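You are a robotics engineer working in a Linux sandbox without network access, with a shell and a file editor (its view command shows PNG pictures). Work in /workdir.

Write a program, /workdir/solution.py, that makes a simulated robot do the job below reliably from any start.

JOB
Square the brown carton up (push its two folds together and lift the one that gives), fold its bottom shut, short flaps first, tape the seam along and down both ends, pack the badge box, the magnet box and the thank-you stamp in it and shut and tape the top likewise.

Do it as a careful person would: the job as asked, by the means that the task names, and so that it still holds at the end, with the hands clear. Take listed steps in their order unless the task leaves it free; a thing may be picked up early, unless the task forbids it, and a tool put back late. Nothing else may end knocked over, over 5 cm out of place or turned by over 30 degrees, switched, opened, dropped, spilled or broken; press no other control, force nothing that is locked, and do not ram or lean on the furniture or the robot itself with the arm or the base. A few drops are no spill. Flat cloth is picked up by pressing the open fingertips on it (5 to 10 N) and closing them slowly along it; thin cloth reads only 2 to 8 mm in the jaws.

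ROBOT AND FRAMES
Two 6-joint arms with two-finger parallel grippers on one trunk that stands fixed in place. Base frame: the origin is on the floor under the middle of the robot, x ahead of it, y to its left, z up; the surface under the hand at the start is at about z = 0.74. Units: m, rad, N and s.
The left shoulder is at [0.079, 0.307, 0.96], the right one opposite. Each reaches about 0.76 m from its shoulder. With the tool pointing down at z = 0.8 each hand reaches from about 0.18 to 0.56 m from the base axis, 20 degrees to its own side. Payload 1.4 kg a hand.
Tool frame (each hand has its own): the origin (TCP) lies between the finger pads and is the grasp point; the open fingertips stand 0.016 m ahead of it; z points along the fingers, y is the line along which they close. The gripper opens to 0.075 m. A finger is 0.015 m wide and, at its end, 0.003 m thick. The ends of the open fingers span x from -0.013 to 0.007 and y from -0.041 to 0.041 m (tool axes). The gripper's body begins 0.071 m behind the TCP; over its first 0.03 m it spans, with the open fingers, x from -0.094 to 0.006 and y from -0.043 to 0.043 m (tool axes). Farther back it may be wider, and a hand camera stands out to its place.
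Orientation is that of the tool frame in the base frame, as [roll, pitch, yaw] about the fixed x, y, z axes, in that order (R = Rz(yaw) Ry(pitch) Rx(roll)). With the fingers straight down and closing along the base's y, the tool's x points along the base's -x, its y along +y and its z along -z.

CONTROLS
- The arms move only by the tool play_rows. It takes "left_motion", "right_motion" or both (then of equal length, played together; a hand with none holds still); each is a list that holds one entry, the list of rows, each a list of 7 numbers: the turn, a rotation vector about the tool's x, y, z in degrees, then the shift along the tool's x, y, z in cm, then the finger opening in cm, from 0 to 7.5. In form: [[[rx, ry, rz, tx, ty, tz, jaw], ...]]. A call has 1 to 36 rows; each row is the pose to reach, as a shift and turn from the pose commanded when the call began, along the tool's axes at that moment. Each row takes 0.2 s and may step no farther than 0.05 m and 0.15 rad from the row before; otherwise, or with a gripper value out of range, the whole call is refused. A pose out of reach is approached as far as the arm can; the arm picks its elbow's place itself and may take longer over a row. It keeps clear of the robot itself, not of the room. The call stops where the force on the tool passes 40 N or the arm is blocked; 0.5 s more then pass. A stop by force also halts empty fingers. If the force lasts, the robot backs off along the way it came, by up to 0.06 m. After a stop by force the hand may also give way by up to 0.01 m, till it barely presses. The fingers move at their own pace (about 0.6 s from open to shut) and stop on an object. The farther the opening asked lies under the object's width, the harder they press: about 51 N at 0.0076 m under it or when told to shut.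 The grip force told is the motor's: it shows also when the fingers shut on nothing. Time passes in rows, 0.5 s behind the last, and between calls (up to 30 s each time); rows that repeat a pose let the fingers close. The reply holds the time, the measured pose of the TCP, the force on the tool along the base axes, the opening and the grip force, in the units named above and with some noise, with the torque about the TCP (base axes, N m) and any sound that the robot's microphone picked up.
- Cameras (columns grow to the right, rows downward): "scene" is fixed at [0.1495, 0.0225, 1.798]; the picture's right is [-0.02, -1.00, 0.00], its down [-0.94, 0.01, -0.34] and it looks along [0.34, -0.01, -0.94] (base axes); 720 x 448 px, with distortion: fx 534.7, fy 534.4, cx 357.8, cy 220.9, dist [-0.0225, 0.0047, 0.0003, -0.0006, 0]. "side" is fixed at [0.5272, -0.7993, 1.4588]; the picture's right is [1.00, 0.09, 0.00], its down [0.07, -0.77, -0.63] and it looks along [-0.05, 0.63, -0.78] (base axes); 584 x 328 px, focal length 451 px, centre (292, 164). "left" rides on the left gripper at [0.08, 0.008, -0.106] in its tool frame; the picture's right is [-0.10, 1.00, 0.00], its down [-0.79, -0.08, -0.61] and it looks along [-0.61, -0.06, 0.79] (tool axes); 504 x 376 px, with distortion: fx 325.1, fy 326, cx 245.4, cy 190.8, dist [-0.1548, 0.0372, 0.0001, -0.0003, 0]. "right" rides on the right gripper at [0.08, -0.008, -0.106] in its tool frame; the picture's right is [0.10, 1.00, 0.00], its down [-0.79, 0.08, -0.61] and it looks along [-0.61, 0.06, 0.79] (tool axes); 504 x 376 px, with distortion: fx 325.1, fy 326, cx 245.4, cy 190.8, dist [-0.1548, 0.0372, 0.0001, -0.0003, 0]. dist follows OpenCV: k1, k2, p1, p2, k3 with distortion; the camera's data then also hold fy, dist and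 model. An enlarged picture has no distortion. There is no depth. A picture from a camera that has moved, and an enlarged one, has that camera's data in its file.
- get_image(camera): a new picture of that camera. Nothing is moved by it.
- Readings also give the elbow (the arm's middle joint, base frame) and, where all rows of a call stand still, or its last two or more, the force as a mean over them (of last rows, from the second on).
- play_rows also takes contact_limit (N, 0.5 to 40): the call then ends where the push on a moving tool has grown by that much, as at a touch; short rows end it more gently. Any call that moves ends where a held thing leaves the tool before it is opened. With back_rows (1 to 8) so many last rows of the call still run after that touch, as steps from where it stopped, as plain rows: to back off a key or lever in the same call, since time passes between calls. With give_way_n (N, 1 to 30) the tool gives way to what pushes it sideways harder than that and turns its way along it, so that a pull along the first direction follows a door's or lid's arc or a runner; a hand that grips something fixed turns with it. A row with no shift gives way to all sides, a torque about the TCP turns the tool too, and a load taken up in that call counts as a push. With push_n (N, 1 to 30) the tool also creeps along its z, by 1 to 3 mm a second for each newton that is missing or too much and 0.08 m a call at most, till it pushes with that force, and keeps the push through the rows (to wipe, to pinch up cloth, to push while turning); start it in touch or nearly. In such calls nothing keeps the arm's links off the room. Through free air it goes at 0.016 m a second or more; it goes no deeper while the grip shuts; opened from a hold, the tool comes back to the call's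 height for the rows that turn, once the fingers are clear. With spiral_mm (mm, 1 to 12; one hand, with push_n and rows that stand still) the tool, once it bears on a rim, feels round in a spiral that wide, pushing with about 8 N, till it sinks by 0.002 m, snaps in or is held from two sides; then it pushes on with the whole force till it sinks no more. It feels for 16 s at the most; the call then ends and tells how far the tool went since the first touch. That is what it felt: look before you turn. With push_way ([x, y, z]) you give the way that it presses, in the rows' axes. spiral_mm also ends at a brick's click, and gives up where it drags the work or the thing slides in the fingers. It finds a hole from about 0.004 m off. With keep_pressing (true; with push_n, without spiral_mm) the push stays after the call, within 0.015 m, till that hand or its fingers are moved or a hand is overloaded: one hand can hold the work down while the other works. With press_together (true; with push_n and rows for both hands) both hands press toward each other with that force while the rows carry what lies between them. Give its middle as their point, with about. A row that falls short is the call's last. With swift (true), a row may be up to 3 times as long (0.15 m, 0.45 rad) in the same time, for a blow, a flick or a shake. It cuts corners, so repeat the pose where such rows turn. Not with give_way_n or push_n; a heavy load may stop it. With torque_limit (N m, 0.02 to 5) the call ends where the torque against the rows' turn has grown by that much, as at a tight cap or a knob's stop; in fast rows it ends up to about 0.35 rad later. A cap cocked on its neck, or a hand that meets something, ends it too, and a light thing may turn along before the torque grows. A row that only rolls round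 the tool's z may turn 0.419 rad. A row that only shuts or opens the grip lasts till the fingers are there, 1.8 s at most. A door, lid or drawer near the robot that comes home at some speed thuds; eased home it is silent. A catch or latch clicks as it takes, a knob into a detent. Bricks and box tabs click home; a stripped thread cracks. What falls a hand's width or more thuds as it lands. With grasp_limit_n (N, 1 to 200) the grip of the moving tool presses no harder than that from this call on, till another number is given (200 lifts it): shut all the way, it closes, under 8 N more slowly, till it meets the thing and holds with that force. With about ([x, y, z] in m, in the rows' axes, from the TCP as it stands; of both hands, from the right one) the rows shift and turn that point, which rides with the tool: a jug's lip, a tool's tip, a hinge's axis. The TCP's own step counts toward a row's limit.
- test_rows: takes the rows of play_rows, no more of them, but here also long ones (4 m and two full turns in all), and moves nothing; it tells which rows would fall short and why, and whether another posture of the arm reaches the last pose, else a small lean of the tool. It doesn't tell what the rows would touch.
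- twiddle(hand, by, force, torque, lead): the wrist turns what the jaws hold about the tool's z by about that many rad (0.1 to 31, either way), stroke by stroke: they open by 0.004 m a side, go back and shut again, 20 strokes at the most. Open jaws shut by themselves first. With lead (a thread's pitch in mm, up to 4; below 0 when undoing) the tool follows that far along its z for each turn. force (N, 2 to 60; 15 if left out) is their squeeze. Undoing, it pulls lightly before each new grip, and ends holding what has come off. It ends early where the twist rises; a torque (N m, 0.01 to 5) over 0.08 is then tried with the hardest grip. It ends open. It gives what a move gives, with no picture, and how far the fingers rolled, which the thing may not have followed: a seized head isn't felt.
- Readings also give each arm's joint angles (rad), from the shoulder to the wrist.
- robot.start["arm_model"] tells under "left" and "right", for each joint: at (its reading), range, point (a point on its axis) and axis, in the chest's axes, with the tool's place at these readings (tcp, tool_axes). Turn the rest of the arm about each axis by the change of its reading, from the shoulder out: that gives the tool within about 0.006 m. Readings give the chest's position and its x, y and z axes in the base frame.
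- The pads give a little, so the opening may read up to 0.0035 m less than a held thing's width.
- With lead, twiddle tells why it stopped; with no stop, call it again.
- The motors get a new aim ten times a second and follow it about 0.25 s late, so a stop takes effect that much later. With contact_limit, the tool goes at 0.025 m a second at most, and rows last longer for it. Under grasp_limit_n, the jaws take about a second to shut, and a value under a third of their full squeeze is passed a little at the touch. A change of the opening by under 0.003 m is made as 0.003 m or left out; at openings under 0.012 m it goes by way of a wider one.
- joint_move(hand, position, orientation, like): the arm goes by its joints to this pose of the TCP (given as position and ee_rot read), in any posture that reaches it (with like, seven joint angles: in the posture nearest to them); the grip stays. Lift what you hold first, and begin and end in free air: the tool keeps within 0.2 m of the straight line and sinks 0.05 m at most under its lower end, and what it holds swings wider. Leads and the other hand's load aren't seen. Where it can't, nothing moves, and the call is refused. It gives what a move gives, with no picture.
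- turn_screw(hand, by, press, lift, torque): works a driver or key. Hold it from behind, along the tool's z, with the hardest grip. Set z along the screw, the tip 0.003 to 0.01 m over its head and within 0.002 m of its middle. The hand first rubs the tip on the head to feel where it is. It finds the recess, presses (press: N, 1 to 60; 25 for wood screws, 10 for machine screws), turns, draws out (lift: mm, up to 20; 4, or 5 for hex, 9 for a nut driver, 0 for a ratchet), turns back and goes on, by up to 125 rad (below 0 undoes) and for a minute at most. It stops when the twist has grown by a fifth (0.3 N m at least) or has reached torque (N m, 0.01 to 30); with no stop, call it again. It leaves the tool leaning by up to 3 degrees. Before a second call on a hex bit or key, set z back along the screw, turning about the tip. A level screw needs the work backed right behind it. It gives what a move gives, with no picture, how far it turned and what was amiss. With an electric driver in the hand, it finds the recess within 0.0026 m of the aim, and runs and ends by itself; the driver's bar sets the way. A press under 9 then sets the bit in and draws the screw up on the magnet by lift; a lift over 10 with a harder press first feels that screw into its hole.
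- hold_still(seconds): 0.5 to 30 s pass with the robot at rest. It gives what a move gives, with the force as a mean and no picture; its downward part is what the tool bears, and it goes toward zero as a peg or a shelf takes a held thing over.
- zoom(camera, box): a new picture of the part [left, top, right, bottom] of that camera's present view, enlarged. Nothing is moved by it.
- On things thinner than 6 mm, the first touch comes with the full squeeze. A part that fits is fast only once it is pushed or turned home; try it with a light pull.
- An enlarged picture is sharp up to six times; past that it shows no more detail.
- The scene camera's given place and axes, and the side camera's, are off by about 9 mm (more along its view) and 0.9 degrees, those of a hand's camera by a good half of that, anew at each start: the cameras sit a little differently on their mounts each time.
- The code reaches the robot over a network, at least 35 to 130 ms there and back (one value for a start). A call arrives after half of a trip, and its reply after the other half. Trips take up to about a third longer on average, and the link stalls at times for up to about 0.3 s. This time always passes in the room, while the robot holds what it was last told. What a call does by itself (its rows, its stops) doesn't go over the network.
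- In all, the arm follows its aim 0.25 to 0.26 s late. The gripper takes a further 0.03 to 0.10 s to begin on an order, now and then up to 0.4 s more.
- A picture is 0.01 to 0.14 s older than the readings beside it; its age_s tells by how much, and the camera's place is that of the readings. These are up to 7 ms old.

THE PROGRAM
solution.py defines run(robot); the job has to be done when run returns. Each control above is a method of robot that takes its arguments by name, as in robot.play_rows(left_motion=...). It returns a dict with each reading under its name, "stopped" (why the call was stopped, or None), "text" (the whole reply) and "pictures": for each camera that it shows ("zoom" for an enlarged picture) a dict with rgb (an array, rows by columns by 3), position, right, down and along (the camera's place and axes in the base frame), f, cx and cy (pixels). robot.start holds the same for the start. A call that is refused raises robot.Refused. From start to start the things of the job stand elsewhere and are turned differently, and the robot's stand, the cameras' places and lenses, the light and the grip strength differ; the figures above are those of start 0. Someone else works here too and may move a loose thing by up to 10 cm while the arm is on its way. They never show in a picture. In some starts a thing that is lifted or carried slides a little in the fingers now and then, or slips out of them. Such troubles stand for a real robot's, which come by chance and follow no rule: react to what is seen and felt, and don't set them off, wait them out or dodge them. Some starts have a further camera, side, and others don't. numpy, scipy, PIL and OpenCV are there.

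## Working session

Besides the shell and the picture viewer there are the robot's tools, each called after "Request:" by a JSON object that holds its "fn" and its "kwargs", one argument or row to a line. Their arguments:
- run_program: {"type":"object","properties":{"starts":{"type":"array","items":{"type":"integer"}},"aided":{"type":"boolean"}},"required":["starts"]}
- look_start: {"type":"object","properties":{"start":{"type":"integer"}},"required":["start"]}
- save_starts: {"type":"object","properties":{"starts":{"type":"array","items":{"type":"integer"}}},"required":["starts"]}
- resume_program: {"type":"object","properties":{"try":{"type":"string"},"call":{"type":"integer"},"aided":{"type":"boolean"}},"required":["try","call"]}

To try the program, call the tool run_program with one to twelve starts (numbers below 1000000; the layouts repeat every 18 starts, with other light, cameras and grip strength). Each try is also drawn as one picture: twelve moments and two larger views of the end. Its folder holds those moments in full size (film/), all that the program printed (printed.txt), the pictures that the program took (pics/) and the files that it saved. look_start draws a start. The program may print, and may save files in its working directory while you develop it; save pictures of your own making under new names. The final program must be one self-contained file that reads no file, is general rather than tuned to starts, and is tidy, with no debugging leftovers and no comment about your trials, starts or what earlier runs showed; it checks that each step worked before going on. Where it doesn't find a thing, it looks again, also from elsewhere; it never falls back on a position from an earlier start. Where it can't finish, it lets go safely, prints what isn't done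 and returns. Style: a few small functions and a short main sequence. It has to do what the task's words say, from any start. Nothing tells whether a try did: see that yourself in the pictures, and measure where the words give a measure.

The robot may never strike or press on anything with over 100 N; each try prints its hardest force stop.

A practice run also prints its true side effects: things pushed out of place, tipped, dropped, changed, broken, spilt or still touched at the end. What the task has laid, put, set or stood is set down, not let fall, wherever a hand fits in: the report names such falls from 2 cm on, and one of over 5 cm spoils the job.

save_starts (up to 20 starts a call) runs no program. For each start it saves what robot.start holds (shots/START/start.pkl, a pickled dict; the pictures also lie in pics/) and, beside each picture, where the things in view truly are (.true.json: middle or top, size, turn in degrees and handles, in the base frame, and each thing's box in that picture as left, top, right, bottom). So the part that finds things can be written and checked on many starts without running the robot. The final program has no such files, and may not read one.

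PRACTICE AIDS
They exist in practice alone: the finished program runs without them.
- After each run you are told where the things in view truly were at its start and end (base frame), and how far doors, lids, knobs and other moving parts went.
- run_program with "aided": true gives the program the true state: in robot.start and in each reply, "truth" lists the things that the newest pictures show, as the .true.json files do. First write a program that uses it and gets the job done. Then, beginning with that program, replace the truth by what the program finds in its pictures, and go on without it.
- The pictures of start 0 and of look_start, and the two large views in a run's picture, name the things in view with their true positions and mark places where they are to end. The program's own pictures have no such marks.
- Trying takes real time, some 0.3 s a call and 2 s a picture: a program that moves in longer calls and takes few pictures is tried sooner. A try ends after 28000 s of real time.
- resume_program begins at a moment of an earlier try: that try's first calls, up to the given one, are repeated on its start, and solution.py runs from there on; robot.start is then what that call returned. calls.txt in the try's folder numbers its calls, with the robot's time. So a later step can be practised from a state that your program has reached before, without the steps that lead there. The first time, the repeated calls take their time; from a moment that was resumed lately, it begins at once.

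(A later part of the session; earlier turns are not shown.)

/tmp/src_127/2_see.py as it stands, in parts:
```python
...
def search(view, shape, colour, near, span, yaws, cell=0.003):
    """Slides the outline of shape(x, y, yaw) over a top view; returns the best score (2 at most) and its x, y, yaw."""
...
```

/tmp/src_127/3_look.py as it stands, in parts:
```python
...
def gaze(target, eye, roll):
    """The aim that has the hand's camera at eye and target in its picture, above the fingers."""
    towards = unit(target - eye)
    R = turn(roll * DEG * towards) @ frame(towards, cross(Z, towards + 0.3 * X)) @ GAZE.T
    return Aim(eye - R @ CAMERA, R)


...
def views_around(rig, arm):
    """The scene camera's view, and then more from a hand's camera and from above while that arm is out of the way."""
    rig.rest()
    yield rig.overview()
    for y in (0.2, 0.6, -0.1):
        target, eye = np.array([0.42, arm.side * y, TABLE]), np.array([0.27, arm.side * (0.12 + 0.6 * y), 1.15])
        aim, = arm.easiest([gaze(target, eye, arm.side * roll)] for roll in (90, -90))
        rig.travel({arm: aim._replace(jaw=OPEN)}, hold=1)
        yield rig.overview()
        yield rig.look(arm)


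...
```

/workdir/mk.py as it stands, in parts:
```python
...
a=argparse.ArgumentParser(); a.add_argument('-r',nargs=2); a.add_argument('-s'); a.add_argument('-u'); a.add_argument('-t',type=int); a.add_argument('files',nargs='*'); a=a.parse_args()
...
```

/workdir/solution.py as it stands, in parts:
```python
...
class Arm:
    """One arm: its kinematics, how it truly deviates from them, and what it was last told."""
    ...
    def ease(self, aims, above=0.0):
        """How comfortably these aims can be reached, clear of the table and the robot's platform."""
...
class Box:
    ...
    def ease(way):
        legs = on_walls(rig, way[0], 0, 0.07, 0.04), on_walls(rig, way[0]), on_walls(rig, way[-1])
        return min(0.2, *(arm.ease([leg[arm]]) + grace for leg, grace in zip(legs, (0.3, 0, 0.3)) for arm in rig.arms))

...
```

View /workdir/runs/127_start85/film.png

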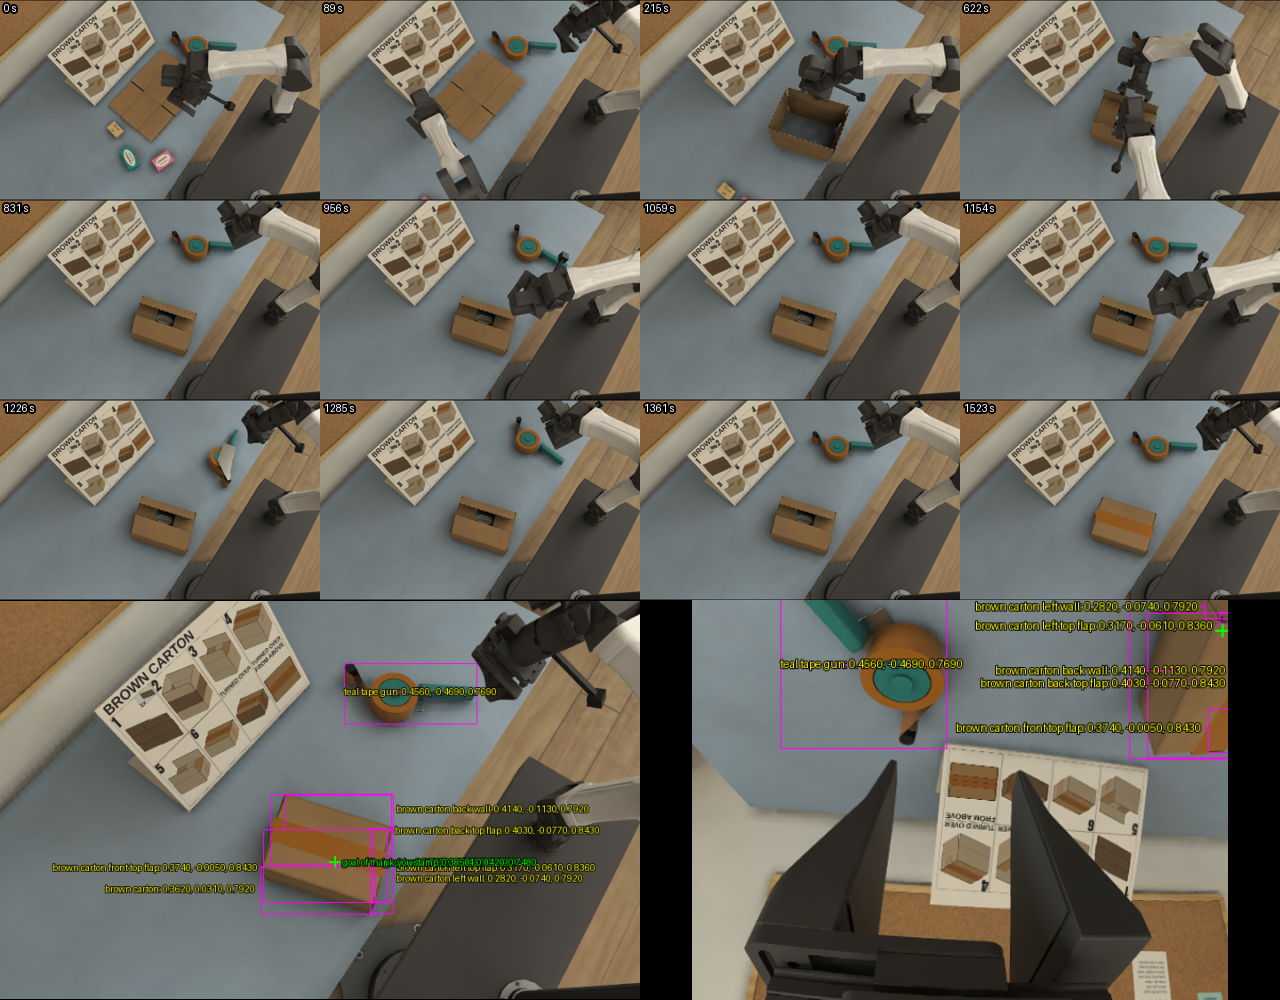

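```bash
cd /workdir && sed -i 's/for y in (0.2, 0.6, -0.1):/for y in (0.2, 0.6, 0.33, -0.1, 0.46, 0.06):/' src/3_look.py && ./mk.py && python3 - <<'E'
import numpy as np, importlib.util
spec=importlib.util.spec_from_file_location('s','solution.py'); s=importlib.util.module_from_spec(spec); spec.loader.exec_module(s)
for arm in (s.Arm('left',1), s.Arm('right',-1)):
    for y in (0.2, 0.6, 0.33, -0.1, 0.46, 0.06):
        target, eye = np.array([0.42, arm.side * y, s.TABLE]), np.array([0.27, arm.side * (0.12 + 0.6 * y), 1.15])
        aims=[s.gaze(target, eye, arm.side * roll) for roll in (90,-90)]
        print(arm.name,y,[round(arm.ease([a]),2) for a in aims],[a.p.round(2) for a in aims])
E
python3 dev/ends.py 127 78 79 80 81
```

```text
left 0.2 [np.float64(0.2), np.float64(0.3)] [array([0.31, 0.2 , 1.03]), array([0.32, 0.26, 1.03])]
left 0.6 [np.float64(0.57), np.float64(0.22)] [array([0.33, 0.49, 1.03]), array([0.3 , 0.54, 1.04])]
left 0.33 [np.float64(0.24), np.float64(0.21)] [array([0.32, 0.29, 1.03]), array([0.31, 0.35, 1.03])]
left -0.1 [np.float64(0.23), np.float64(0.59)] [array([ 0.3 , -0.01,  1.04]), array([0.33, 0.04, 1.03])]
left 0.46 [np.float64(0.37), np.float64(0.2)] [array([0.32, 0.39, 1.03]), array([0.31, 0.44, 1.03])]
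left 0.06 [np.float64(0.21), np.float64(0.48)] [array([0.3 , 0.1 , 1.03]), array([0.32, 0.15, 1.03])]
right 0.2 [np.float64(0.2), np.float64(0.3)] [array([ 0.31, -0.2 ,  1.03]), array([ 0.32, -0.26,  1.03])]
right 0.6 [np.float64(0.57), np.float64(0.22)] [array([ 0.33, -0.49,  1.03]), array([ 0.3 , -0.54,  1.04])]
right 0.33 [np.float64(0.24), np.float64(0.21)] [array([ 0.32, -0.29,  1.03]), array([ 0.31, -0.35,  1.03])]
right -0.1 [np.float64(0.23), np.float64(0.59)] [array([0.3 , 0.01, 1.04]), array([ 0.33, -0.04,  1.03])]
right 0.46 [np.float64(0.37), np.float64(0.2)] [array([ 0.32, -0.39,  1.03]), array([ 0.31, -0.44,  1.03])]
right 0.06 [np.float64(0.21), np.float64(0.48)] [array([ 0.3 , -0.1 ,  1.03]), array([ 0.32, -0.15,  1.03])]
```

View /workdir/v/m.png

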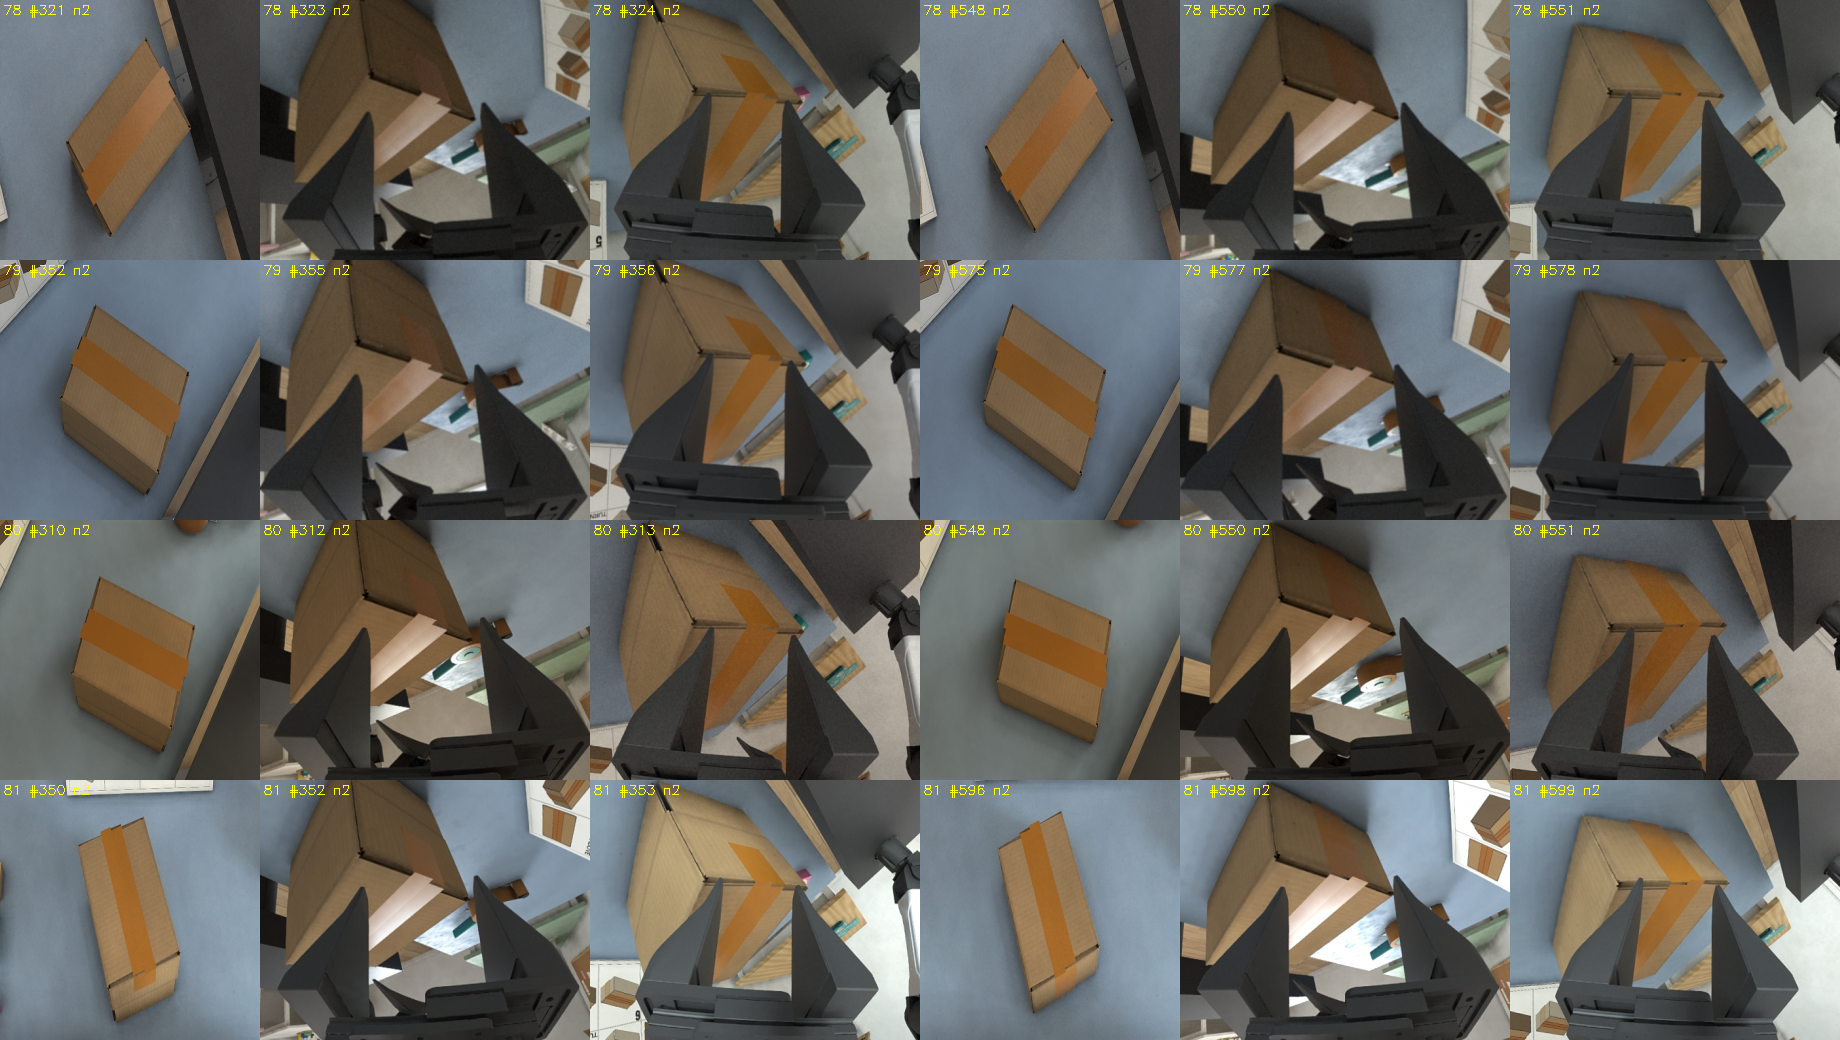

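Request:
{"fn": "run_program", "kwargs": {
  "starts": [84,85],
  "aided": true
}}

```text
start 84: the program ran to its end; ended at 954 s after 576 calls; force stops 0; side effects: none; picture: runs/128_start84/film.png
truly, at the start (base frame, m): brown carton middle [0.426, -0.145, 0.742], turned -75.0 degrees; badge box middle [0.31, 0.207, 0.755], turned 26.0 degrees; brown carton inside top [0.383, -0.156, 0.818], turned -75.0 degrees; magnet box middle [0.451, 0.061, 0.757], turned 89.0 degrees; thank-you stamp middle [0.601, 0.12, 0.752], turned 119.0 degrees; brown carton left bottom flap middle [0.335, -0.132, 0.748], turned to 0.0 degrees (shut 90.0, open 0.0); brown carton front bottom flap middle [0.341, -0.167, 0.742], turned to 0.0 degrees (shut 90.0, open 0.0); brown carton left wall middle [0.418, -0.111, 0.748], turned to 2.0 degrees (shut 90.0, open 0.0); brown carton back bottom flap middle [0.379, -0.312, 0.751], turned to 0.0 degrees (shut 90.0, open 0.0); brown carton left top flap middle [0.5, -0.089, 0.748], turned to 0.0 degrees (shut 90.0, open 0.0); brown carton front top flap middle [0.512, -0.122, 0.742], turned to 0.0 degrees (shut 90.0, open 0.0); brown carton back wall middle [0.465, -0.29, 0.751], turned to 178.0 degrees (shut 90.0, open 0.0); brown carton back top flap middle [0.55, -0.267, 0.751], turned to 0.0 degrees (shut 90.0, open 0.0)
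truly, at the end (base frame, m): brown carton middle [0.356, 0.027, 0.792], turned 20.0 degrees; badge box middle [0.385, -0.014, 0.761], turned 24.0 degrees; brown carton inside top [0.383, -0.045, 0.748], turned 20.0 degrees; magnet box middle [0.406, -0.07, 0.763], turned -160.0 degrees; thank-you stamp middle [0.386, -0.016, 0.788], turned -158.0 degrees; teal tape gun middle [0.448, -0.502, 0.769], turned 24.0 degrees; brown carton left top flap middle [0.316, -0.068, 0.835], turned to 96.8 degrees (shut 90.0, open 0.0); brown carton back top flap middle [0.402, -0.079, 0.843], turned to 90.5 degrees (shut 90.0, open 0.0); brown carton left wall middle [0.281, -0.082, 0.792], turned to 87.4 degrees (shut 90.0, open 0.0); brown carton back wall middle [0.415, -0.114, 0.792], turned to 92.6 degrees (shut 90.0, open 0.0); brown carton front top flap middle [0.37, -0.008, 0.843], turned to 90.5 degrees (shut 90.0, open 0.0); brown carton left bottom flap middle [0.316, -0.067, 0.749], turned to 94.9 degrees (shut 90.0, open 0.0)
truly, parts that move: brown carton left bottom flap turns from 90 (shut) to 0 (open) degrees: 0 at the start, 0 to 169 on the way, 94.9 at the end; brown carton front bottom flap turns from 90 (shut) to 0 (open) degrees: 0 at the start, -1.5 to 90.6 on the way, 90 at the end; brown carton left wall turns from 90 (shut) to 0 (open) degrees: 2 at the start, 2 to 135 on the way, 87.4 at the end; brown carton back bottom flap turns from 90 (shut) to 0 (open) degrees: 0 at the start, -21.7 to 90.6 on the way, 90 at the end; brown carton left top flap turns from 90 (shut) to 0 (open) degrees: 0 at the start, 0 to 167.5 on the way, 96.8 at the end; brown carton front top flap turns from 90 (shut) to 0 (open) degrees: 0 at the start, -1.2 to 90.5 on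 the way, 90.5 at the end; brown carton back wall turns from 90 (shut) to 0 (open) degrees: 178 at the start, 45 to 178 on the way, 92.6 at the end; brown carton back top flap turns from 90 (shut) to 0 (open) degrees: 0 at the start, -1 to 90.5 on the way, 90.5 at the end
tape: stopped in row 7 (right hand): the held thing left the tool; the commanded pose is now the measured one
pack: stopped in row 4 (left hand): the held thing left the tool; the commanded pose is now the measured one

start 85: the program ran to its end; ended at 1263 s after 799 calls; force stops 0; side effects: none; picture: runs/128_start85/film.png
truly, at the start (base frame, m): brown carton middle [0.513, -0.089, 0.742], turned -95.0 degrees; badge box middle [0.316, 0.065, 0.755], turned -110.0 degrees; brown carton inside top [0.469, -0.085, 0.818], turned -95.0 degrees; magnet box middle [0.428, 0.133, 0.757], turned -24.0 degrees; thank-you stamp middle [0.549, 0.076, 0.752], turned 171.0 degrees; brown carton back bottom flap middle [0.412, -0.231, 0.751], turned to 0.0 degrees (shut 90.0, open 0.0); brown carton front bottom flap middle [0.425, -0.081, 0.742], turned to 0.0 degrees (shut 90.0, open 0.0); brown carton left bottom flap middle [0.432, -0.047, 0.748], turned to 0.0 degrees (shut 90.0, open 0.0); brown carton right bottom flap middle [0.413, -0.266, 0.744], turned to -0.0 degrees (shut 90.0, open 0.0); brown carton back wall middle [0.501, -0.238, 0.751], turned to 178.0 degrees (shut 90.0, open 0.0); brown carton left wall middle [0.516, -0.054, 0.748], turned to 2.0 degrees (shut 90.0, open 0.0); brown carton right wall middle [0.498, -0.273, 0.744], turned to 2.0 degrees (shut 90.0, open 0.0); brown carton back top flap middle [0.589, -0.245, 0.751], turned to 0.0 degrees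 (shut 90.0, open 0.0); brown carton front top flap middle [0.602, -0.096, 0.742], turned to 0.0 degrees (shut 90.0, open 0.0); brown carton left top flap middle [0.601, -0.061, 0.748], turned to 0.0 degrees (shut 90.0, open 0.0); brown carton right top flap middle [0.583, -0.28, 0.744], turned to -0.0 degrees (shut 90.0, open 0.0)
truly, at the end (base frame, m): brown carton middle [0.355, 0.028, 0.792], turned 19.0 degrees; badge box middle [0.379, -0.016, 0.76], turned -160.0 degrees; brown carton inside top [0.38, -0.045, 0.748], turned 19.0 degrees; magnet box middle [0.402, -0.07, 0.763], turned 18.0 degrees; thank-you stamp middle [0.381, -0.015, 0.788], turned -161.0 degrees; teal tape gun middle [0.462, -0.468, 0.769], turned 31.0 degrees; brown carton left top flap middle [0.313, -0.066, 0.836], turned to 94.4 degrees (shut 90.0, open 0.0); brown carton back top flap middle [0.399, -0.079, 0.843], turned to 90.5 degrees (shut 90.0, open 0.0); brown carton back wall middle [0.411, -0.115, 0.792], turned to 92.6 degrees (shut 90.0, open 0.0); brown carton left wall middle [0.278, -0.08, 0.792], turned to 87.4 degrees (shut 90.0, open 0.0); brown carton front top flap middle [0.368, -0.008, 0.843], turned to 90.4 degrees (shut 90.0, open 0.0); brown carton left bottom flap middle [0.313, -0.066, 0.747], turned to 91.6 degrees (shut 90.0, open 0.0)
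truly, parts that move: brown carton back bottom flap turns from 90 (shut) to 0 (open) degrees: 0 at the start, -20.7 to 90.4 on the way, 90 at the end; brown carton front bottom flap turns from 90 (shut) to 0 (open) degrees: 0 at the start, -1.5 to 90.5 on the way, 90 at the end; brown carton left bottom flap turns from 90 (shut) to 0 (open) degrees: 0 at the start, 0 to 166.4 on the way, 91.6 at the end; brown carton right bottom flap turns from 90 (shut) to 0 (open) degrees: -0 at the start, -0 to 165.9 on the way, 89.7 at the end; brown carton back wall turns from 90 (shut) to 0 (open) degrees: 178 at the start, 45 to 178 on the way, 92.6 at the end; brown carton left wall turns from 90 (shut) to 0 (open) degrees: 2 at the start, 2 to 135 on the way, 87.4 at the end; brown carton right wall turns from 90 (shut) to 0 (open) degrees: 2 at the start, 2 to 135 on the way, 87.4 at the end; brown carton back top flap turns from 90 (shut) to 0 (open) degrees: 0 at the start, -2.8 to 90.5 on the way, 90.5 at the end
tape: a long flap is not shut
tape: a long flap is not shut
tape: a long flap is not shut
tape: a long flap is not shut
pack: stopped in row 2 (left hand): the held thing left the tool; the commanded pose is now the measured one
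```

```bash
cd /workdir; grep -n "TROUBLE\|STEP\|==" runs/128_start85/log.txt | cut -c1-150; grep -n "follow_box\|hold_flaps" runs/128_start85/log.txt | cut -c1-260 | head -60
```

```text
1:== calibrate #0 0s C[507 -163 746] el0 az85 W2 B0/0/0/0 T0/0/0/0
67:== clear_table #63 52s C[502 -157 746] el0 az86 W2 B0/0/0/0 T0/0/0/0
100:== square #92 103s C[502 -157 746] el0 az86 W2 B0/0/0/0 T0/0/0/0
149:== stand #131 189s C[398 13 818] el0 az89 W90 B0/0/1/0 T0/0/0/0
165:== fold_short_flaps #144 216s C[356 -20 866] el-90 az17 W87 B0/0/1/-4 T0/0/1/0
194:== fold_long_flaps #166 254s C[353 -30 866] el-90 az18 W87 B104/105/-1/-5 T0/0/0/1
240:== tape #191 297s C[351 -27 866] el-90 az18 W87 B95/94/43/45 T0/0/2/0
266:  TROUBLE tape a long flap is not shut
334:  TROUBLE tape a long flap is not shut
404:  TROUBLE tape a long flap is not shut
473:  TROUBLE tape a long flap is not shut
699:== turn_over #536 848s C[353 -25 866] el-90 az13 W88 B95/95/90/90 T0/0/0/1
721:== pack #554 884s C[395 -33 792] el90 az18 W87 B93/93/90/90 T0/0/1/1
750:  TROUBLE pack stopped in row 2 (left hand): the held thing left the tool; the commanded pose is now the measured one
856:== fold_short_flaps2 #659 1042s C[384 -37 792] el90 az18 W87 B92/90/90/90 T0/0/-1/0
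873:== fold_long_flaps2 #671 1068s C[379 -40 792] el90 az19 W88 B92/90/90/90 T94/97/-1/0
919:== tape2 #696 1110s C[378 -38 792] el90 az19 W87 B92/90/90/90 T94/97/41/44
1091:== end #799 1263s C[378 -38 792] el90 az19 W87 B92/90/90/90 T94/97/90/90
257:#203 315s hold_flaps |l[315 -41 1009] e[-3 -1 1]1d F[-3 3 -2] g75 C[351 -27 866] el-90 az18 W87 B95/94/43/45 T0/0/2/0
258:#204 316s hold_flaps |l[312 -35 971] e[-5 4 -3]2d F[3 -3 1] g75 C[351 -29 866] el-90 az19 W87 B95/94/43/45 T0/0/1/0
259:#205 319s hold_flaps |l[311 -30 932] e[-5 11 -10]4d F[1 -4 5] g75 C[353 -39 866] el-90 az18 W87 B95/94/54/45 T0/0/1/1
260:#206 321s hold_flaps |l[317 -34 926] e[-3 14 6]6d F[-6 -1 25] g75 C[355 -46 866] el-90 az12 W88 B95/94/60/45 T0/0/0/1
261:#207 323s hold_flaps |l[319 -32 927] e[0 19 7]5d F[-4 0 21] g75 C[355 -42 866] el-90 az6 W88 B95/94/65/45 T0/0/0/0
262:#208 324s hold_flaps |l[320 -27 924] e[3 23 3]7d F[-4 1 22] g75 C[352 -39 866] el-90 az2 W88 B95/94/71/45 T0/0/0/0
263:#209 325s hold_flaps |l[321 -25 916] e[6 25 -6]8d F[0 0 20] g75 C[353 -38 866] el-90 az1 W88 B95/98/90/44 T0/0/0/0
264:#210 pic scene follow_box
325:#261 411s hold_flaps |l[319 -39 1006] e[-1 -1 -1]1d F[-3 3 -3] g75 C[354 -28 866] el-90 az15 W87 B95/94/49/42 T0/0/0/0
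326:#262 412s hold_flaps |l[316 -33 970] e[-4 5 -4]2d F[1 -2 3] g75 C[355 -31 866] el-90 az15 W87 B95/94/49/44 T0/0/0/1
327:#263 416s hold_flaps |l[313 -30 931] e[-6 10 -11]4d F[1 -3 6] g75 C[357 -41 866] el-90 az13 W87 B95/94/57/45 T0/0/0/1
328:#264 418s hold_flaps |l[320 -33 926] e[-3 14 6]6d F[-4 -1 23] g75 C[361 -47 866] el-90 az8 W87 B95/94/60/45 T0/0/0/2
329:#265 419s hold_flaps |l[323 -31 927] e[0 19 6]5d F[-3 0 20] g75 C[360 -44 866] el-90 az3 W87 B95/94/65/45 T0/0/0/0
330:#266 420s hold_flaps |l[325 -28 925] e[4 22 4]7d F[-4 0 20] g75 C[358 -40 866] el-90 az-1 W87 B95/94/72/45 T0/0/0/0
331:#267 422s hold_flaps |l[323 -26 916] e[6 23 -5]8d F[1 0 20] g75 C[359 -40 866] el-90 az-2 W88 B95/98/90/44 T0/0/0/1
332:#268 pic scene follow_box
395:#321 510s hold_flaps |l[319 -42 1008] e[-3 -3 0]1d F[-3 3 -3] g75 C[356 -29 866] el-90 az15 W87 B95/94/52/43 T0/0/1/1
396:#322 511s hold_flaps |l[316 -35 971] e[-6 4 -3]2d F[2 -3 3] g75 C[357 -30 866] el-90 az16 W87 B95/94/52/45 T0/0/1/1
397:#323 514s hold_flaps |l[316 -30 931] e[-5 10 -11]4d F[1 -3 5] g75 C[359 -39 866] el-90 az15 W87 B95/94/59/45 T0/0/1/1
398:#324 516s hold_flaps |l[324 -37 927] e[-1 11 7]5d F[-4 1 23] g75 C[364 -49 866] el-90 az9 W87 B95/94/61/45 T0/0/-1/3
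399:#325 518s hold_flaps |l[323 -33 927] e[0 17 7]5d F[-3 0 19] g75 C[360 -43 866] el-90 az4 W87 B95/94/66/45 T0/0/0/0
400:#326 519s hold_flaps |l[325 -28 924] e[3 22 4]7d F[-3 0 20] g75 C[360 -39 866] el-90 az1 W87 B95/94/73/45 T0/0/0/0
401:#327 520s hold_flaps |l[324 -27 916] e[5 23 -5]7d F[0 -1 18] g75 C[360 -39 866] el-90 az-0 W88 B95/97/90/45 T0/0/0/0
402:#328 pic scene follow_box
464:#380 608s hold_flaps |l[321 -41 1005] e[-2 -1 -3]1d F[-2 3 -3] g75 C[357 -29 866] el-90 az15 W87 B95/94/53/45 T0/0/0/0
465:#381 609s hold_flaps |l[319 -34 970] e[-4 5 -4]2d F[2 -1 2] g75 C[357 -31 866] el-90 az16 W87 B95/94/53/45 T0/0/0/1
466:#382 612s hold_flaps |l[318 -31 931] e[-4 10 -11]4d F[1 -3 6] g75 C[359 -39 866] el-90 az15 W87 B95/94/58/45 T0/0/0/1
467:#383 614s hold_flaps |l[325 -39 928] e[0 9 8]5d F[-3 1 22] g75 C[363 -50 866] el-90 az9 W87 B95/94/62/46 T0/0/-1/2
468:#384 615s hold_flaps |l[324 -33 927] e[1 17 7]5d F[-3 -1 18] g75 C[360 -43 866] el-90 az4 W87 B95/94/67/45 T0/0/0/0
469:#385 617s hold_flaps |l[326 -29 924] e[3 21 3]6d F[-4 -1 21] g75 C[359 -40 866] el-90 az2 W87 B95/94/74/45 T0/0/0/0
470:#386 618s hold_flaps |l[325 -30 916] e[5 21 -5]6d F[0 -1 19] g75 C[359 -40 866] el-90 az1 W88 B95/96/90/45 T0/0/0/0
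471:#387 pic scene follow_box
532:#438 704s hold_flaps |l[321 -42 1007] e[-1 -3 -1]1d F[-2 4 -3] g75 C[356 -29 866] el-90 az16 W87 B95/94/53/45 T0/0/0/0
533:#439 705s hold_flaps |l[319 -36 971] e[-4 3 -3]1d F[2 -2 3] g75 C[357 -30 866] el-90 az16 W87 B95/94/53/46 T0/0/0/1
534:#440 708s hold_flaps |l[319 -44 938] e[-3 -2 -4]1d F[2 -3 5] g75 C[353 -24 866] el-90 az13 W87 B95/94/69/68 T0/0/1/1
535:#441 710s hold_flaps |l[321 -43 918] e[-2 -2 -2]1d F[-1 -3 15] g75 C[352 -22 866] el-90 az13 W87 B95/94/90/90 T0/0/2/-1
536:#442 712s hold_flaps |l[319 -39 920] e[-4 2 -1]1d F[-1 -2 14] g75 C[352 -19 866] el-90 az13 W87 B95/94/90/90 T0/0/4/-3
537:#443 713s hold_flaps |l[319 -38 921] e[-5 4 0]1d F[-1 -2 16] g75 C[352 -19 866] el-90 az13 W87 B95/94/90/90 T0/0/4/-3
538:#444 714s hold_flaps |l[321 -39 920] e[-4 5 -1]1d F[1 -1 18] g75 C[352 -22 866] el-90 az13 W87 B95/94/90/90 T0/0/2/-1
539:#445 pic scene follow_box
581:#469 pic scene follow_box
609:#483 pic scene follow_box
934:#706 1127s hold_flaps |l[340 -51 933] e[-5 0 -3]2d F[-3 3 -1] g75 C[378 -38 792] el90 az19 W87 B92/90/90/90 T94/97/41/44
935:#707 1128s hold_flaps |l[340 -50 900] e[-5 1 -2]1d F[1 -1 1] g75 C[378 -38 792] el90 az19 W87 B92/90/90/90 T94/97/41/44
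936:#708 1131s hold_flaps |l[343 -52 863] e[-1 1 -7]1d F[2 -3 7] g75 C[378 -38 792] el90 az19 W87 B92/90/90/90 T94/97/65/74
937:#709 1133s hold_flaps |l[342 -53 843] e[-3 0 -5]2d F[-1 -2 20] g75 C[378 -38 792] el90 az19 W87 B92/90/90/90 T94/97/90/90
938:#710 1134s hold_flaps |l[342 -52 845] e[-4 1 -3]1d F[0 -3 14] g75 C[378 -38 792] el90 az19 W88 B92/90/90/90 T94/97/90/90
939:#711 1136s hold_flaps |l[341 -52 847] e[-6 2 -2]1d F[0 -2 14] g75 C[378 -38 792] el90 az19 W88 B92/90/90/90 T94/97/90/90
940:#712 1137s hold_flaps |l[342 -50 846] e[-7 5 -4]2d F[0 0 17] g75 C[378 -38 792] el90 az19 W88 B92/90/90/90 T94/97/90/90
941:#713 pic scene follow_box
1005:#748 pic scene follow_box
1033:#762 pic scene follow_box
```

```bash
cd /workdir && cat src/6_stand.py; grep -n "find\b\|retrieve\|views_around\|TROUBLE\|item " runs/128_start84/log.txt | tail -22 | cut -c1-200
```

```text
# ---- standing the carton up and moving it

WORK_PLACES = {False: np.array([0.357, -0.032, 17 * DEG]), True: np.array([0.385, -0.04, 19.5 * DEG])}
SAG = 12 * DEG
SQUEEZE = 6


class Box:
    """The standing carton: the middle of its rim, and its directions along and across the seam."""

    def __init__(self, place, rim):
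        self.place, self.short_flaps, self.long_flaps = place, (95, 95), (90, 90)
        self.c, self.u, self.v = np.array([place[0], place[1], rim]), heading(place[2]), heading(place[2] + np.pi / 2)

    def at(self, u, v, z):
        return self.c + u * self.u + v * self.v + z * Z


def rim_height(upright):
    return TABLE + LONG_WALL + (CARD if upright else FLAP + 0.0005)


def standing_carton(upright, usual=STRAIGHT):
    """The carton on its closed bottom, or else on its top flaps, which may sway."""
    def shape(x, y, yaw, corner=90 * DEG, sway=0.0, *flaps):
        height = rim_height(upright) - LONG_WALL / 2 - (not upright) * FLAP * (1 - np.cos(sway))
        return carton(np.array([x, y, height]), turn(yaw * Z), corner,
                      np.full(4, 90 * DEG) if upright else (0, 0, sway, -sway), flaps or usual)
    return shape


def flap_angle(view, box, out, usual, start=-1.0, least=0.095):
    """A flap's angle, going by the dashes of corrugation on its edge; usual if it lies too flat to show them."""
    along, hinge, half, most = (box.u, WIDTH / 2, 0.1, 80) if abs(out @ box.v) > 0.5 else (box.v, LENGTH / 2, 0.068, 59)
    angles, steps = np.arange(-25, most)[:, None, None] * DEG, np.arange(start * half, half, 0.001)[:, None]
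    pixels = view.project(box.c + steps * along + (hinge - FLAP * np.sin(angles)) * out + FLAP * np.cos(angles) * Z)
    light, card = np.log(sample(view.light, pixels) + 1), cv2.blur(sample(view.mask('brown'), pixels), (19, 1)) > 0.5
    dashes = np.median(cv2.dilate(card * np.abs(light - cv2.blur(light, (19, 1))), np.ones((5, 1))), 1)
    return angles.flat[dashes.argmax()] / DEG if dashes.max() > least else usual


def find_box(rig):
    """Measures the standing carton, and how far its upper flaps are bent in."""
    (x, y, yaw), shape = rig.places['carton'], standing_carton(rig.upright)
    rig.rest()
    view = rig.overview(np.array([x, y, TABLE + 0.1]), 0.55)
    evidence, fits = view.mask('brown') - view.mask('table'), []
    for long_flaps in (0, 0), (0, 45), (45, 0), (45, 45), (90, 90):
        rest = np.radians([90, 0, rig.short_flaps, rig.short_flaps, *long_flaps])
        place = search(view, lambda *place: shape(*place, *rest), 'brown', np.array([x, y]), 0.13,
                       yaw + np.arange(-32, 33, 4) * DEG)[1]
        fits.append(fit([view], shape, 'brown', np.r_[place, rest], [0.02, 0.02, 0.1, 0.1, 0.05, 0.1, 0.1, 0.25, 0.25]))
    found = max(fits, key=lambda found: (paint(evidence.shape, view.project(shape(*found.x))) * evidence).sum())
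    note('box', found.x, found.seen, found.matched)  #dev
    check(found.seen > 0.25 and found.matched > 0.6, 'the carton does not stand as it should')
    rig.places['carton'] = found.x[:3]
    box = Box(found.x[:3], rim_height(rig.upright))
    box.short_flaps = [flap_angle(view, box, side * box.u, rig.short_flaps, least=0.15) for side in (1, -1)]
    box.long_flaps = [flap_angle(view, box, side * box.v, max(fitted / DEG, 45))
                      for side, fitted in zip((1, -1), found.x[7:])]
    note('flaps', np.round(box.short_flaps + box.long_flaps))  #dev
    return box


def follow_box(rig, box):
    """Measures the shut carton again while the hands are on it; None if it is not about there."""
    view, guess = rig.overview(box.c, 0.5), np.r_[box.c[:2], box.place[2], 90 * DEG, 0, SHUT]
    found = fit([view], standing_carton(rig.upright), 'brown', guess,
                [0.015, 0.012, 0.04, 0.03, 0.1] + [0.01] * 4, (0.035, 0.025, 0.015, 0.008, 0.004, 0.003))
    note('box', found.x, found.seen, found.matched)  #dev
    if found.seen < 0.22 or found.matched < 0.55:
        return None
    box = Box(found.x[:3], box.c[2])
    check(all(flap_angle(view, box, side * box.v, 90, 0, 0.18) == 90 for side in (1, -1)), 'a long flap is not shut')
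    return box


def tip_up(rig, place):
    """Tips the carton up onto its top flaps by a bottom flap, and turns it lengthwise."""
    arm, goal = rig.right, WORK_PLACES[False]
    held = np.array([-LONG_WALL / 2 - 0.058, 0, (WIDTH + CARD) / 2])
    foot = np.array([LONG_WALL / 2 + FLAP, 0, -WIDTH / 2 - CARD])
    start = on_table(place) + turn(place[2] * Z) @ held

    def standing(sag=0.0, lift=0.0):
        R = turn(goal[2] * Z) @ turn(sag * X)
        hinge = Box(goal, rim_height(False)).at(0, -(WIDTH + CARD) / 2, lift)
        return Aim(hinge + 0.058 * R[:, 2], R @ frame(lean(X, 22), Y))

    def tipped(share):
        yaw, pitch = place[2] + (goal[2] - 90 * DEG - place[2]) * share ** 1.5, (28 + 62 * share) * DEG
        height = (turn(pitch * Y) @ (held - foot))[2] + min(0.022, 0.1 * share)
        return Aim(on_table(start + (standing(SAG).p - start) * [share ** 2, share, 0], height),
                   turn(yaw * Z) @ turn((pitch + SAG * share) * Y) @ frame(heading(22 * DEG), -Z))

    pinch = Aim(on_table(start, 0.18) + 0.008 * heading(place[2]), tipped(0).R, OPEN)
    before = pinch._replace(p=pinch.p - 0.055 * pinch.R[:, 2] * [1, 1, 0])
    rig.travel({arm: before._replace(p=before.p + 0.12 * Z)})
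    rig.go(arm, before, pinch, step=0.02)
    rig.grip([arm], 0)
    check(arm.gap > 0.001, 'the flap is not in the fingers')
    rig.go(arm, *map(tipped, np.linspace(0, 1, 13)[1:]), standing(SAG, 0.022), step=0.015, swing=0.07, hold=0)
    rig.go(arm, standing(SAG, 0.004), standing(), step=0.006, swing=0.05)
    rig.grip([arm], 0.03)
    rig.shift({arm: 0.05 * Z})


def find_stance(rig, *guesses):
    """Which of several shapes, each about at a place, the carton has; and its x, y and yaw then."""
    rig.rest()
    view, fits = rig.overview(on_table(rig.places['carton'], 0.1), 0.65), []
    for which, (shape, near) in enumerate(guesses):
        score, place = search(view, shape, 'brown', near[:2], 0.16, near[2] + np.arange(-40, 41, 4) * DEG)
        found = fit([view], shape, 'brown', np.r_[place, 90 * DEG], [0.02, 0.02, 0.1, 0.1])
        fits.append((2 * score + found.seen, which, found))
    _, which, found = max(fits)
    note('stance', [(round(s, 2), f.x.round(3), round(f.seen, 2), round(f.matched, 2)) for s, _, f in fits])  #dev
    check(found.seen > 0.3 and found.matched > 0.5, 'the carton does not stand as it should')
    rig.places['carton'] = found.x[:3]
    return which, found.x[:3]


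def stand(rig):
    """Stands the carton bottom up."""
    for _ in range(3):
        stands, place = find_stance(rig, (lambda x, y, yaw, corner=90 * DEG: lying_carton(x, y, yaw, corner),
                                          rig.places['carton']), (standing_carton(False), WORK_PLACES[False]))
        if stands:
            return
        tip_up(rig, place)
    raise Trouble('the carton does not stay on end')


def on_walls(rig, pose, force=0.0, gap=0.0, up=0.0):
    """Both hands on the long walls; pose gives the x, y, yaw and height of the point between them, and their lean."""
    v, leg = heading(pose[2] + np.pi / 2), {}
    for arm in rig.arms:
        side = arm.side * v
        point = on_table(pose, pose[3] + up) + (WIDTH / 2 + CARD + 0.002 + gap) * side
        leg[arm] = touch(point, turn(-pose[4] * DEG * v) @ frame(lean(-side, 36), v), -force * side, 0)
    return leg


def ahead_of(place, by):
    return place + np.r_[by * heading(place[2])[:2], 0]


def carry(rig, poses):
    """Squeezes the long walls between the sides of the shut fingertips, about which the carton can swing."""
    hands, first, last = partial(on_walls, rig), poses[0], poses[-1]
    rig.travel(hands(first, 0, 0.07, 0.04))
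    rig.move([hands(first, 0, 0.03), hands(first, 0, 0.008)], step=0.02)
    rig.settle(rig.arms)
    rig.move([hands(first, 2), hands(first, SQUEEZE)], rows=3)
    try:
        check(abs(rig.span() - WIDTH - 0.01) < 0.014, 'the carton is not between the hands')
        rig.move([hands(pose, SQUEEZE) for pose in poses[1:]], step=0.008, swing=0.07, hold=2)
    finally:
        rig.move([hands(last, 2), hands(last, 0, 0.005)], rows=2, hold=0)
    rig.move([hands(last, 0, 0.03), hands(last, 0, 0.07, 0.04)], hold=0)


def slide(rig, start, goal, choice=0):
    """Slides the standing carton, holding it wherever along its walls suits both arms."""
    def ease(way):
        legs = on_walls(rig, way[0], 0, 0.07, 0.04), on_walls(rig, way[0]), on_walls(rig, way[-1])
        return min(0.2, *(arm.ease([leg[arm]]) + grace for leg, grace in zip(legs, (0.3, 0, 0.3)) for arm in rig.arms))

    height = rim_height(rig.upright) - TABLE - 0.03
    ways = [[(*ahead_of(place, by), height, forwards) for place in np.linspace(start, goal, 3)]
            for by, forwards in ((0, 25), (-0.03, 35), (0.03, 15), (0.04, 35), (-0.06, 35), (0.06, 10))]
    carry(rig, sorted(ways, key=ease, reverse=True)[choice])
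    rig.places['carton'] = goal


def bring_to_work_place(rig):
    """Slides the standing carton to where both arms can work on it."""
    goal, misses = WORK_PLACES[rig.upright], 0
    for left in range(4, -1, -1):
        box = find_box(rig)
        if (np.abs(box.place - goal) < np.array([0.008, 0.01, 2.5 * DEG]) * (1 + 0.5 * (left < 3))).all():
            return box
        check(left, 'the carton could not be brought to its place')
        try:
            slide(rig, box.place, goal, misses)
        except OutOfReach:
            misses += 1
            rig.withdraw()
261:#207 pic right views_around
262:#208 332s views_around |r[321 -301 1013] e[0 0 -1]1d F[-1 0 -1] g74 C[354 -34 866] el-90 az18 W87 B98/101/46/46 T0/0/2/1
263:#209 pic scene views_around
264:#210 pic right views_around
265:#211 335s views_around |r[304 4 1024] e[-1 -3 -1]0d F[0 -4 -2] g74 C[354 -34 866] el-90 az18 W87 B98/101/46/46 T0/0/2/1
266:#212 pic scene views_around
267:#213 pic right views_around
268:#214 339s views_around |r[325 -397 1015] e[0 -1 1]0d F[0 1 1] g74 C[354 -34 866] el-90 az18 W87 B98/101/46/46 T0/0/2/1
269:#215 pic scene views_around
270:#216 pic right views_around
271:#217 342s views_around |r[310 -103 1018] e[-1 2 -2]1d F[-1 -1 -1] g74 C[354 -34 866] el-90 az18 W87 B98/101/46/46 T0/0/2/1
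272:#218 pic scene views_around
273:#219 pic right views_around
278:  item tape gun [449 -518] err [1 3] 0
486:  item badge box [328 327] err [-4 -3] -1
489:  item badge box [327 326] err [-5 -4] -1
515:  item magnet box [371 325] err [-3 -4] -1
522:  TROUBLE pack stopped in row 4 (left hand): the held thing left the tool; the commanded pose is now the measured one
538:#392 pic scene views_around
541:  item magnet box [378 326] err [-3 -3] 0
566:  item thank-you stamp [480 323] err [-2 -3] 0
666:  item tape gun [445 -495] err [0 4] 1
```

```bash
cd /workdir && python3 - <<'E'
import glob,re
for f in sorted(glob.glob('runs/12[68]_start*/log.txt'))+sorted(glob.glob('runs/11[0-3]_start*/log.txt')):
    L=[l for l in open(f) if ' hold_flaps ' in l]
    seqs=[];prev=-9
    for l in L:
        n=int(l[1:].split()[0])
        if n!=prev+1: seqs.append([])
        seqs[-1].append(l); prev=n
    out=[]
    for s in seqs:
        es=[re.search(r'e\[(\S+) (\S+) (\S+)\]',l).groups() for l in s]
        up='el90' in s[0]
        def fl(l):
            m=re.search((r' T' if up else r' B')+r'(\S+)',l); return '/'.join(m.group(1).split('/')[2:]) if m else ''
        cy=[int(re.search(r'C\[\S+ (\S+)',l).group(1)) for l in s] if all('C[' in l for l in s) else [0]*9
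        if len(s)>3: out.append(f"{'T' if up else 'B'} {fl(s[0])}>{fl(s[2])} ey {es[1][1]},{es[2][1]},{es[3][1]} dc {cy[2]-cy[0]}")
    if out: print(f.split('/')[1],' | '.join(out))
E
sed -n 1,12p runs/128_start85/log.txt | cut -c1-200; grep -n "cal\|item\|  box" runs/128_start85/log.txt | cut -c1-330 | head -30
```

```text
126_start66 B 45/46>71/73 ey 1,-1,-1 dc 0 | T 46/45>70/72 ey 2,-1,-2 dc 0
126_start67 B 42/46>65/74 ey 4,1,2 dc 0 | T 41/46>65/74 ey 3,2,2 dc 0
126_start68 B 43/46>67/74 ey 1,1,1 dc 0 | T 41/42>66/73 ey 3,1,1 dc -1
126_start69 B 46/45>72/74 ey 2,0,1 dc 1 | T 46/46>70/74 ey 1,1,1 dc 0
126_start70 B 46/45>74/72 ey 2,-1,-1 dc 0 | T 46/44>72/72 ey 3,-1,-1 dc 0
126_start71 B 46/46>69/73 ey 2,0,1 dc 0 | T 45/46>67/72 ey 2,0,1 dc 0
126_start72 B 46/46>66/72 ey 3,0,-1 dc 0 | T 42/45>66/73 ey 2,1,0 dc 0
126_start73 B 45/44>71/72 ey 0,-2,-2 dc 0 | T 44/42>69/70 ey 0,-3,-4 dc 0
126_start74 B 42/46>66/73 ey 1,0,-1 dc 0 | T 42/43>58/76 ey 2,8,10 dc -4
126_start75 B 42/45>64/72 ey 3,1,2 dc 0 | T 39/42>62/71 ey 0,1,1 dc 0
126_start76 B 46/46>71/73 ey 1,1,1 dc 1 | T 45/42>70/71 ey -1,-1,-1 dc 0
126_start77 B 46/46>71/74 ey 2,0,0 dc 0 | T 44/45>69/73 ey 1,1,0 dc 0
128_start84 B 46/46>69/73 ey 0,-1,-1 dc 0 | T 45/45>67/71 ey 1,-1,-1 dc 0
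128_start85 B 43/45>54/45 ey 4,11,14 dc -12 | B 49/42>57/45 ey 5,10,14 dc -13 | B 52/43>59/45 ey 4,10,11 dc -10 | B 53/45>58/45 ey 5,10,9 dc -10 | B 53/45>69/68 ey 3,-2,-2 dc 5 | T 41/44>65/74 ey 1,1,0 dc 0
== calibrate #0 0s C[507 -163 746] el0 az85 W2 B0/0/0/0 T0/0/0/0
#1 1s calibrate |r[304 -131 932] e[0 0 0]0d F[0 0 0] g75 C[507 -163 746] el0 az85 W2 B0/0/0/0 T0/0/0/0
#2 2s calibrate C[507 -163 746] el0 az85 W2 B0/0/0/0 T0/0/0/0
#3 pic scene views_around
#4 pic scene find_flat
#5 5s survey |l[418 46 888] e[-6 1 -9]5d F[0 0 2] g75 C[507 -163 746] el0 az85 W2 B0/0/0/0 T0/0/0/0
#6 6s survey |l[425 42 902] e[0 -3 4]1d F[0 0 2] g75 C[507 -163 746] el0 az85 W2 B0/0/0/0 T0/0/0/0
#7 pic left survey
#8 7s survey |l[422 -90 899] e[-2 -12 9]4d F[-2 3 0] g75 C[507 -163 746] el0 az85 W2 B0/0/0/0 T0/0/0/0
#9 8s survey |l[422 -80 896] e[-3 -3 6]2d F[-2 3 0] g75 C[507 -163 746] el0 az85 W2 B0/0/0/0 T0/0/0/0
#10 pic left survey
#11 9s survey |l[459 85 916] e[21 11 -6]6d F[-1 0 -2] g75 C[507 -163 746] el0 az85 W2 B0/0/0/0 T0/0/0/0
1:== calibrate #0 0s C[507 -163 746] el0 az85 W2 B0/0/0/0 T0/0/0/0
2:#1 1s calibrate |r[304 -131 932] e[0 0 0]0d F[0 0 0] g75 C[507 -163 746] el0 az85 W2 B0/0/0/0 T0/0/0/0
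3:#2 2s calibrate C[507 -163 746] el0 az85 W2 B0/0/0/0 T0/0/0/0
62:#61 pic scene calibrate
63:  cal seen 0.84 matched 0.98 z [0.6 0.5 -0.8 -0.2 3.1 0.6 0.0 -1.1 1.0 -0.6 0.8 0.4 -0.8 -0.7 -0.0 -0.3 -0.1 -0.3 -1.1 -0.4 -0.7 -0.9 1.0 -0.0 0.3 -0.2 0.9 0.4 1.5 0.4 0.0 -0.5 -0.3 0.4 -0.3 -0.1 1.3 1.1 0.1 -0.2 -0.4 0.2 0.4 -0.3 -0.9 0.0 1.3 0.1]
65:#62 51s calibrate C[502 -157 746] el0 az86 W2 B0/0/0/0 T0/0/0/0
66:#63 52s calibrate C[502 -157 746] el0 az86 W2 B0/0/0/0 T0/0/0/0
71:  item magnet box [424 135] err [1 -4] 0
81:  item badge box [310 64] err [-1 -6] 0
92:  item thank-you stamp [543 78] err [0 -4] 0
167:  box [357 -22] [17 87 1 1 1 2 -3] 0.77 0.9 true C[356 -20 866] el-90 az17 W87 B0/0/1/-4 T0/0/1/0
178:  box [357 -30] [17 85 0 1 1 2 -3] 0.9 0.97 true C[356 -29 866] el-90 az17 W85 B0/0/1/-4 T0/0/1/0
192:  box [353 -31] [18 87 0 95 95 -1 -4] 0.77 0.95 true C[353 -30 866] el-90 az18 W87 B104/105/-1/-5 T0/0/0/1
196:  box [353 -31] [18 87 0 95 95 0 -4] 0.78 0.97 true C[353 -30 866] el-90 az18 W87 B104/105/-1/-5 T0/0/0/1
217:  box [353 -35] [18 88 -1 95 95 44 -3] 0.7 0.89 true C[351 -33 866] el-90 az18 W88 B95/94/43/-5 T0/0/0/2
238:  box [351 -28] [18 88 2 95 95 50 49] 0.69 0.89 true C[351 -27 866] el-90 az18 W87 B95/94/43/45 T0/0/2/0
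242:  box [352 -28] [18 88 2 95 95 49 50] 0.68 0.89 true C[351 -27 866] el-90 az18 W87 B95/94/43/45 T0/0/2/0
247:  item tape gun [457 -462] err [1 1] 1
255:  box [352 -28] [18 88 2 95 95 49 50] 0.69 0.9 true C[351 -27 866] el-90 az18 W87 B95/94/43/45 T0/0/2/0
265:  box [353 -38] [1 89 1 95 95 90 90] 0.47 0.93 true C[353 -38 866] el-90 az1 W88 B95/98/90/44 T0/0/0/0
280:  box [354 -38] [1 88 1 95 95 49 44] 0.88 0.94 true C[353 -38 866] el-90 az1 W88 B95/94/49/42 T0/0/0/0
291:  box [355 -28] [15 88 1 95 95 58 47] 0.77 0.89 true C[354 -28 866] el-90 az15 W87 B95/94/49/42 T0/0/0/0
316:  item tape gun [454 -465] err [-1 0] 1
323:  box [355 -28] [15 88 1 95 95 48 48] 0.77 0.9 true C[354 -28 866] el-90 az15 W87 B95/94/49/42 T0/0/0/0
333:  box [358 -40] [-2 89 1 95 95 90 90] 0.62 0.94 true C[359 -40 866] el-90 az-2 W88 B95/98/90/44 T0/0/0/1
348:  box [360 -39] [-2 88 2 95 95 50 46] 0.85 0.89 true C[359 -39 866] el-90 az-2 W87 B95/94/52/43 T0/0/1/1
360:  box [357 -29] [15 88 2 95 95 56 49] 0.78 0.88 true C[356 -29 866] el-90 az15 W87 B95/94/52/43 T0/0/1/1
385:  item tape gun [455 -463] err [0 0] 1
393:  box [357 -29] [15 88 2 95 95 49 49] 0.77 0.86 true C[356 -29 866] el-90 az15 W87 B95/94/52/43 T0/0/1/1
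403:  box [360 -39] [0 89 1 95 95 90 90] 0.59 0.95 true C[360 -39 866] el-90 az-0 W88 B95/97/90/45 T0/0/0/0
```

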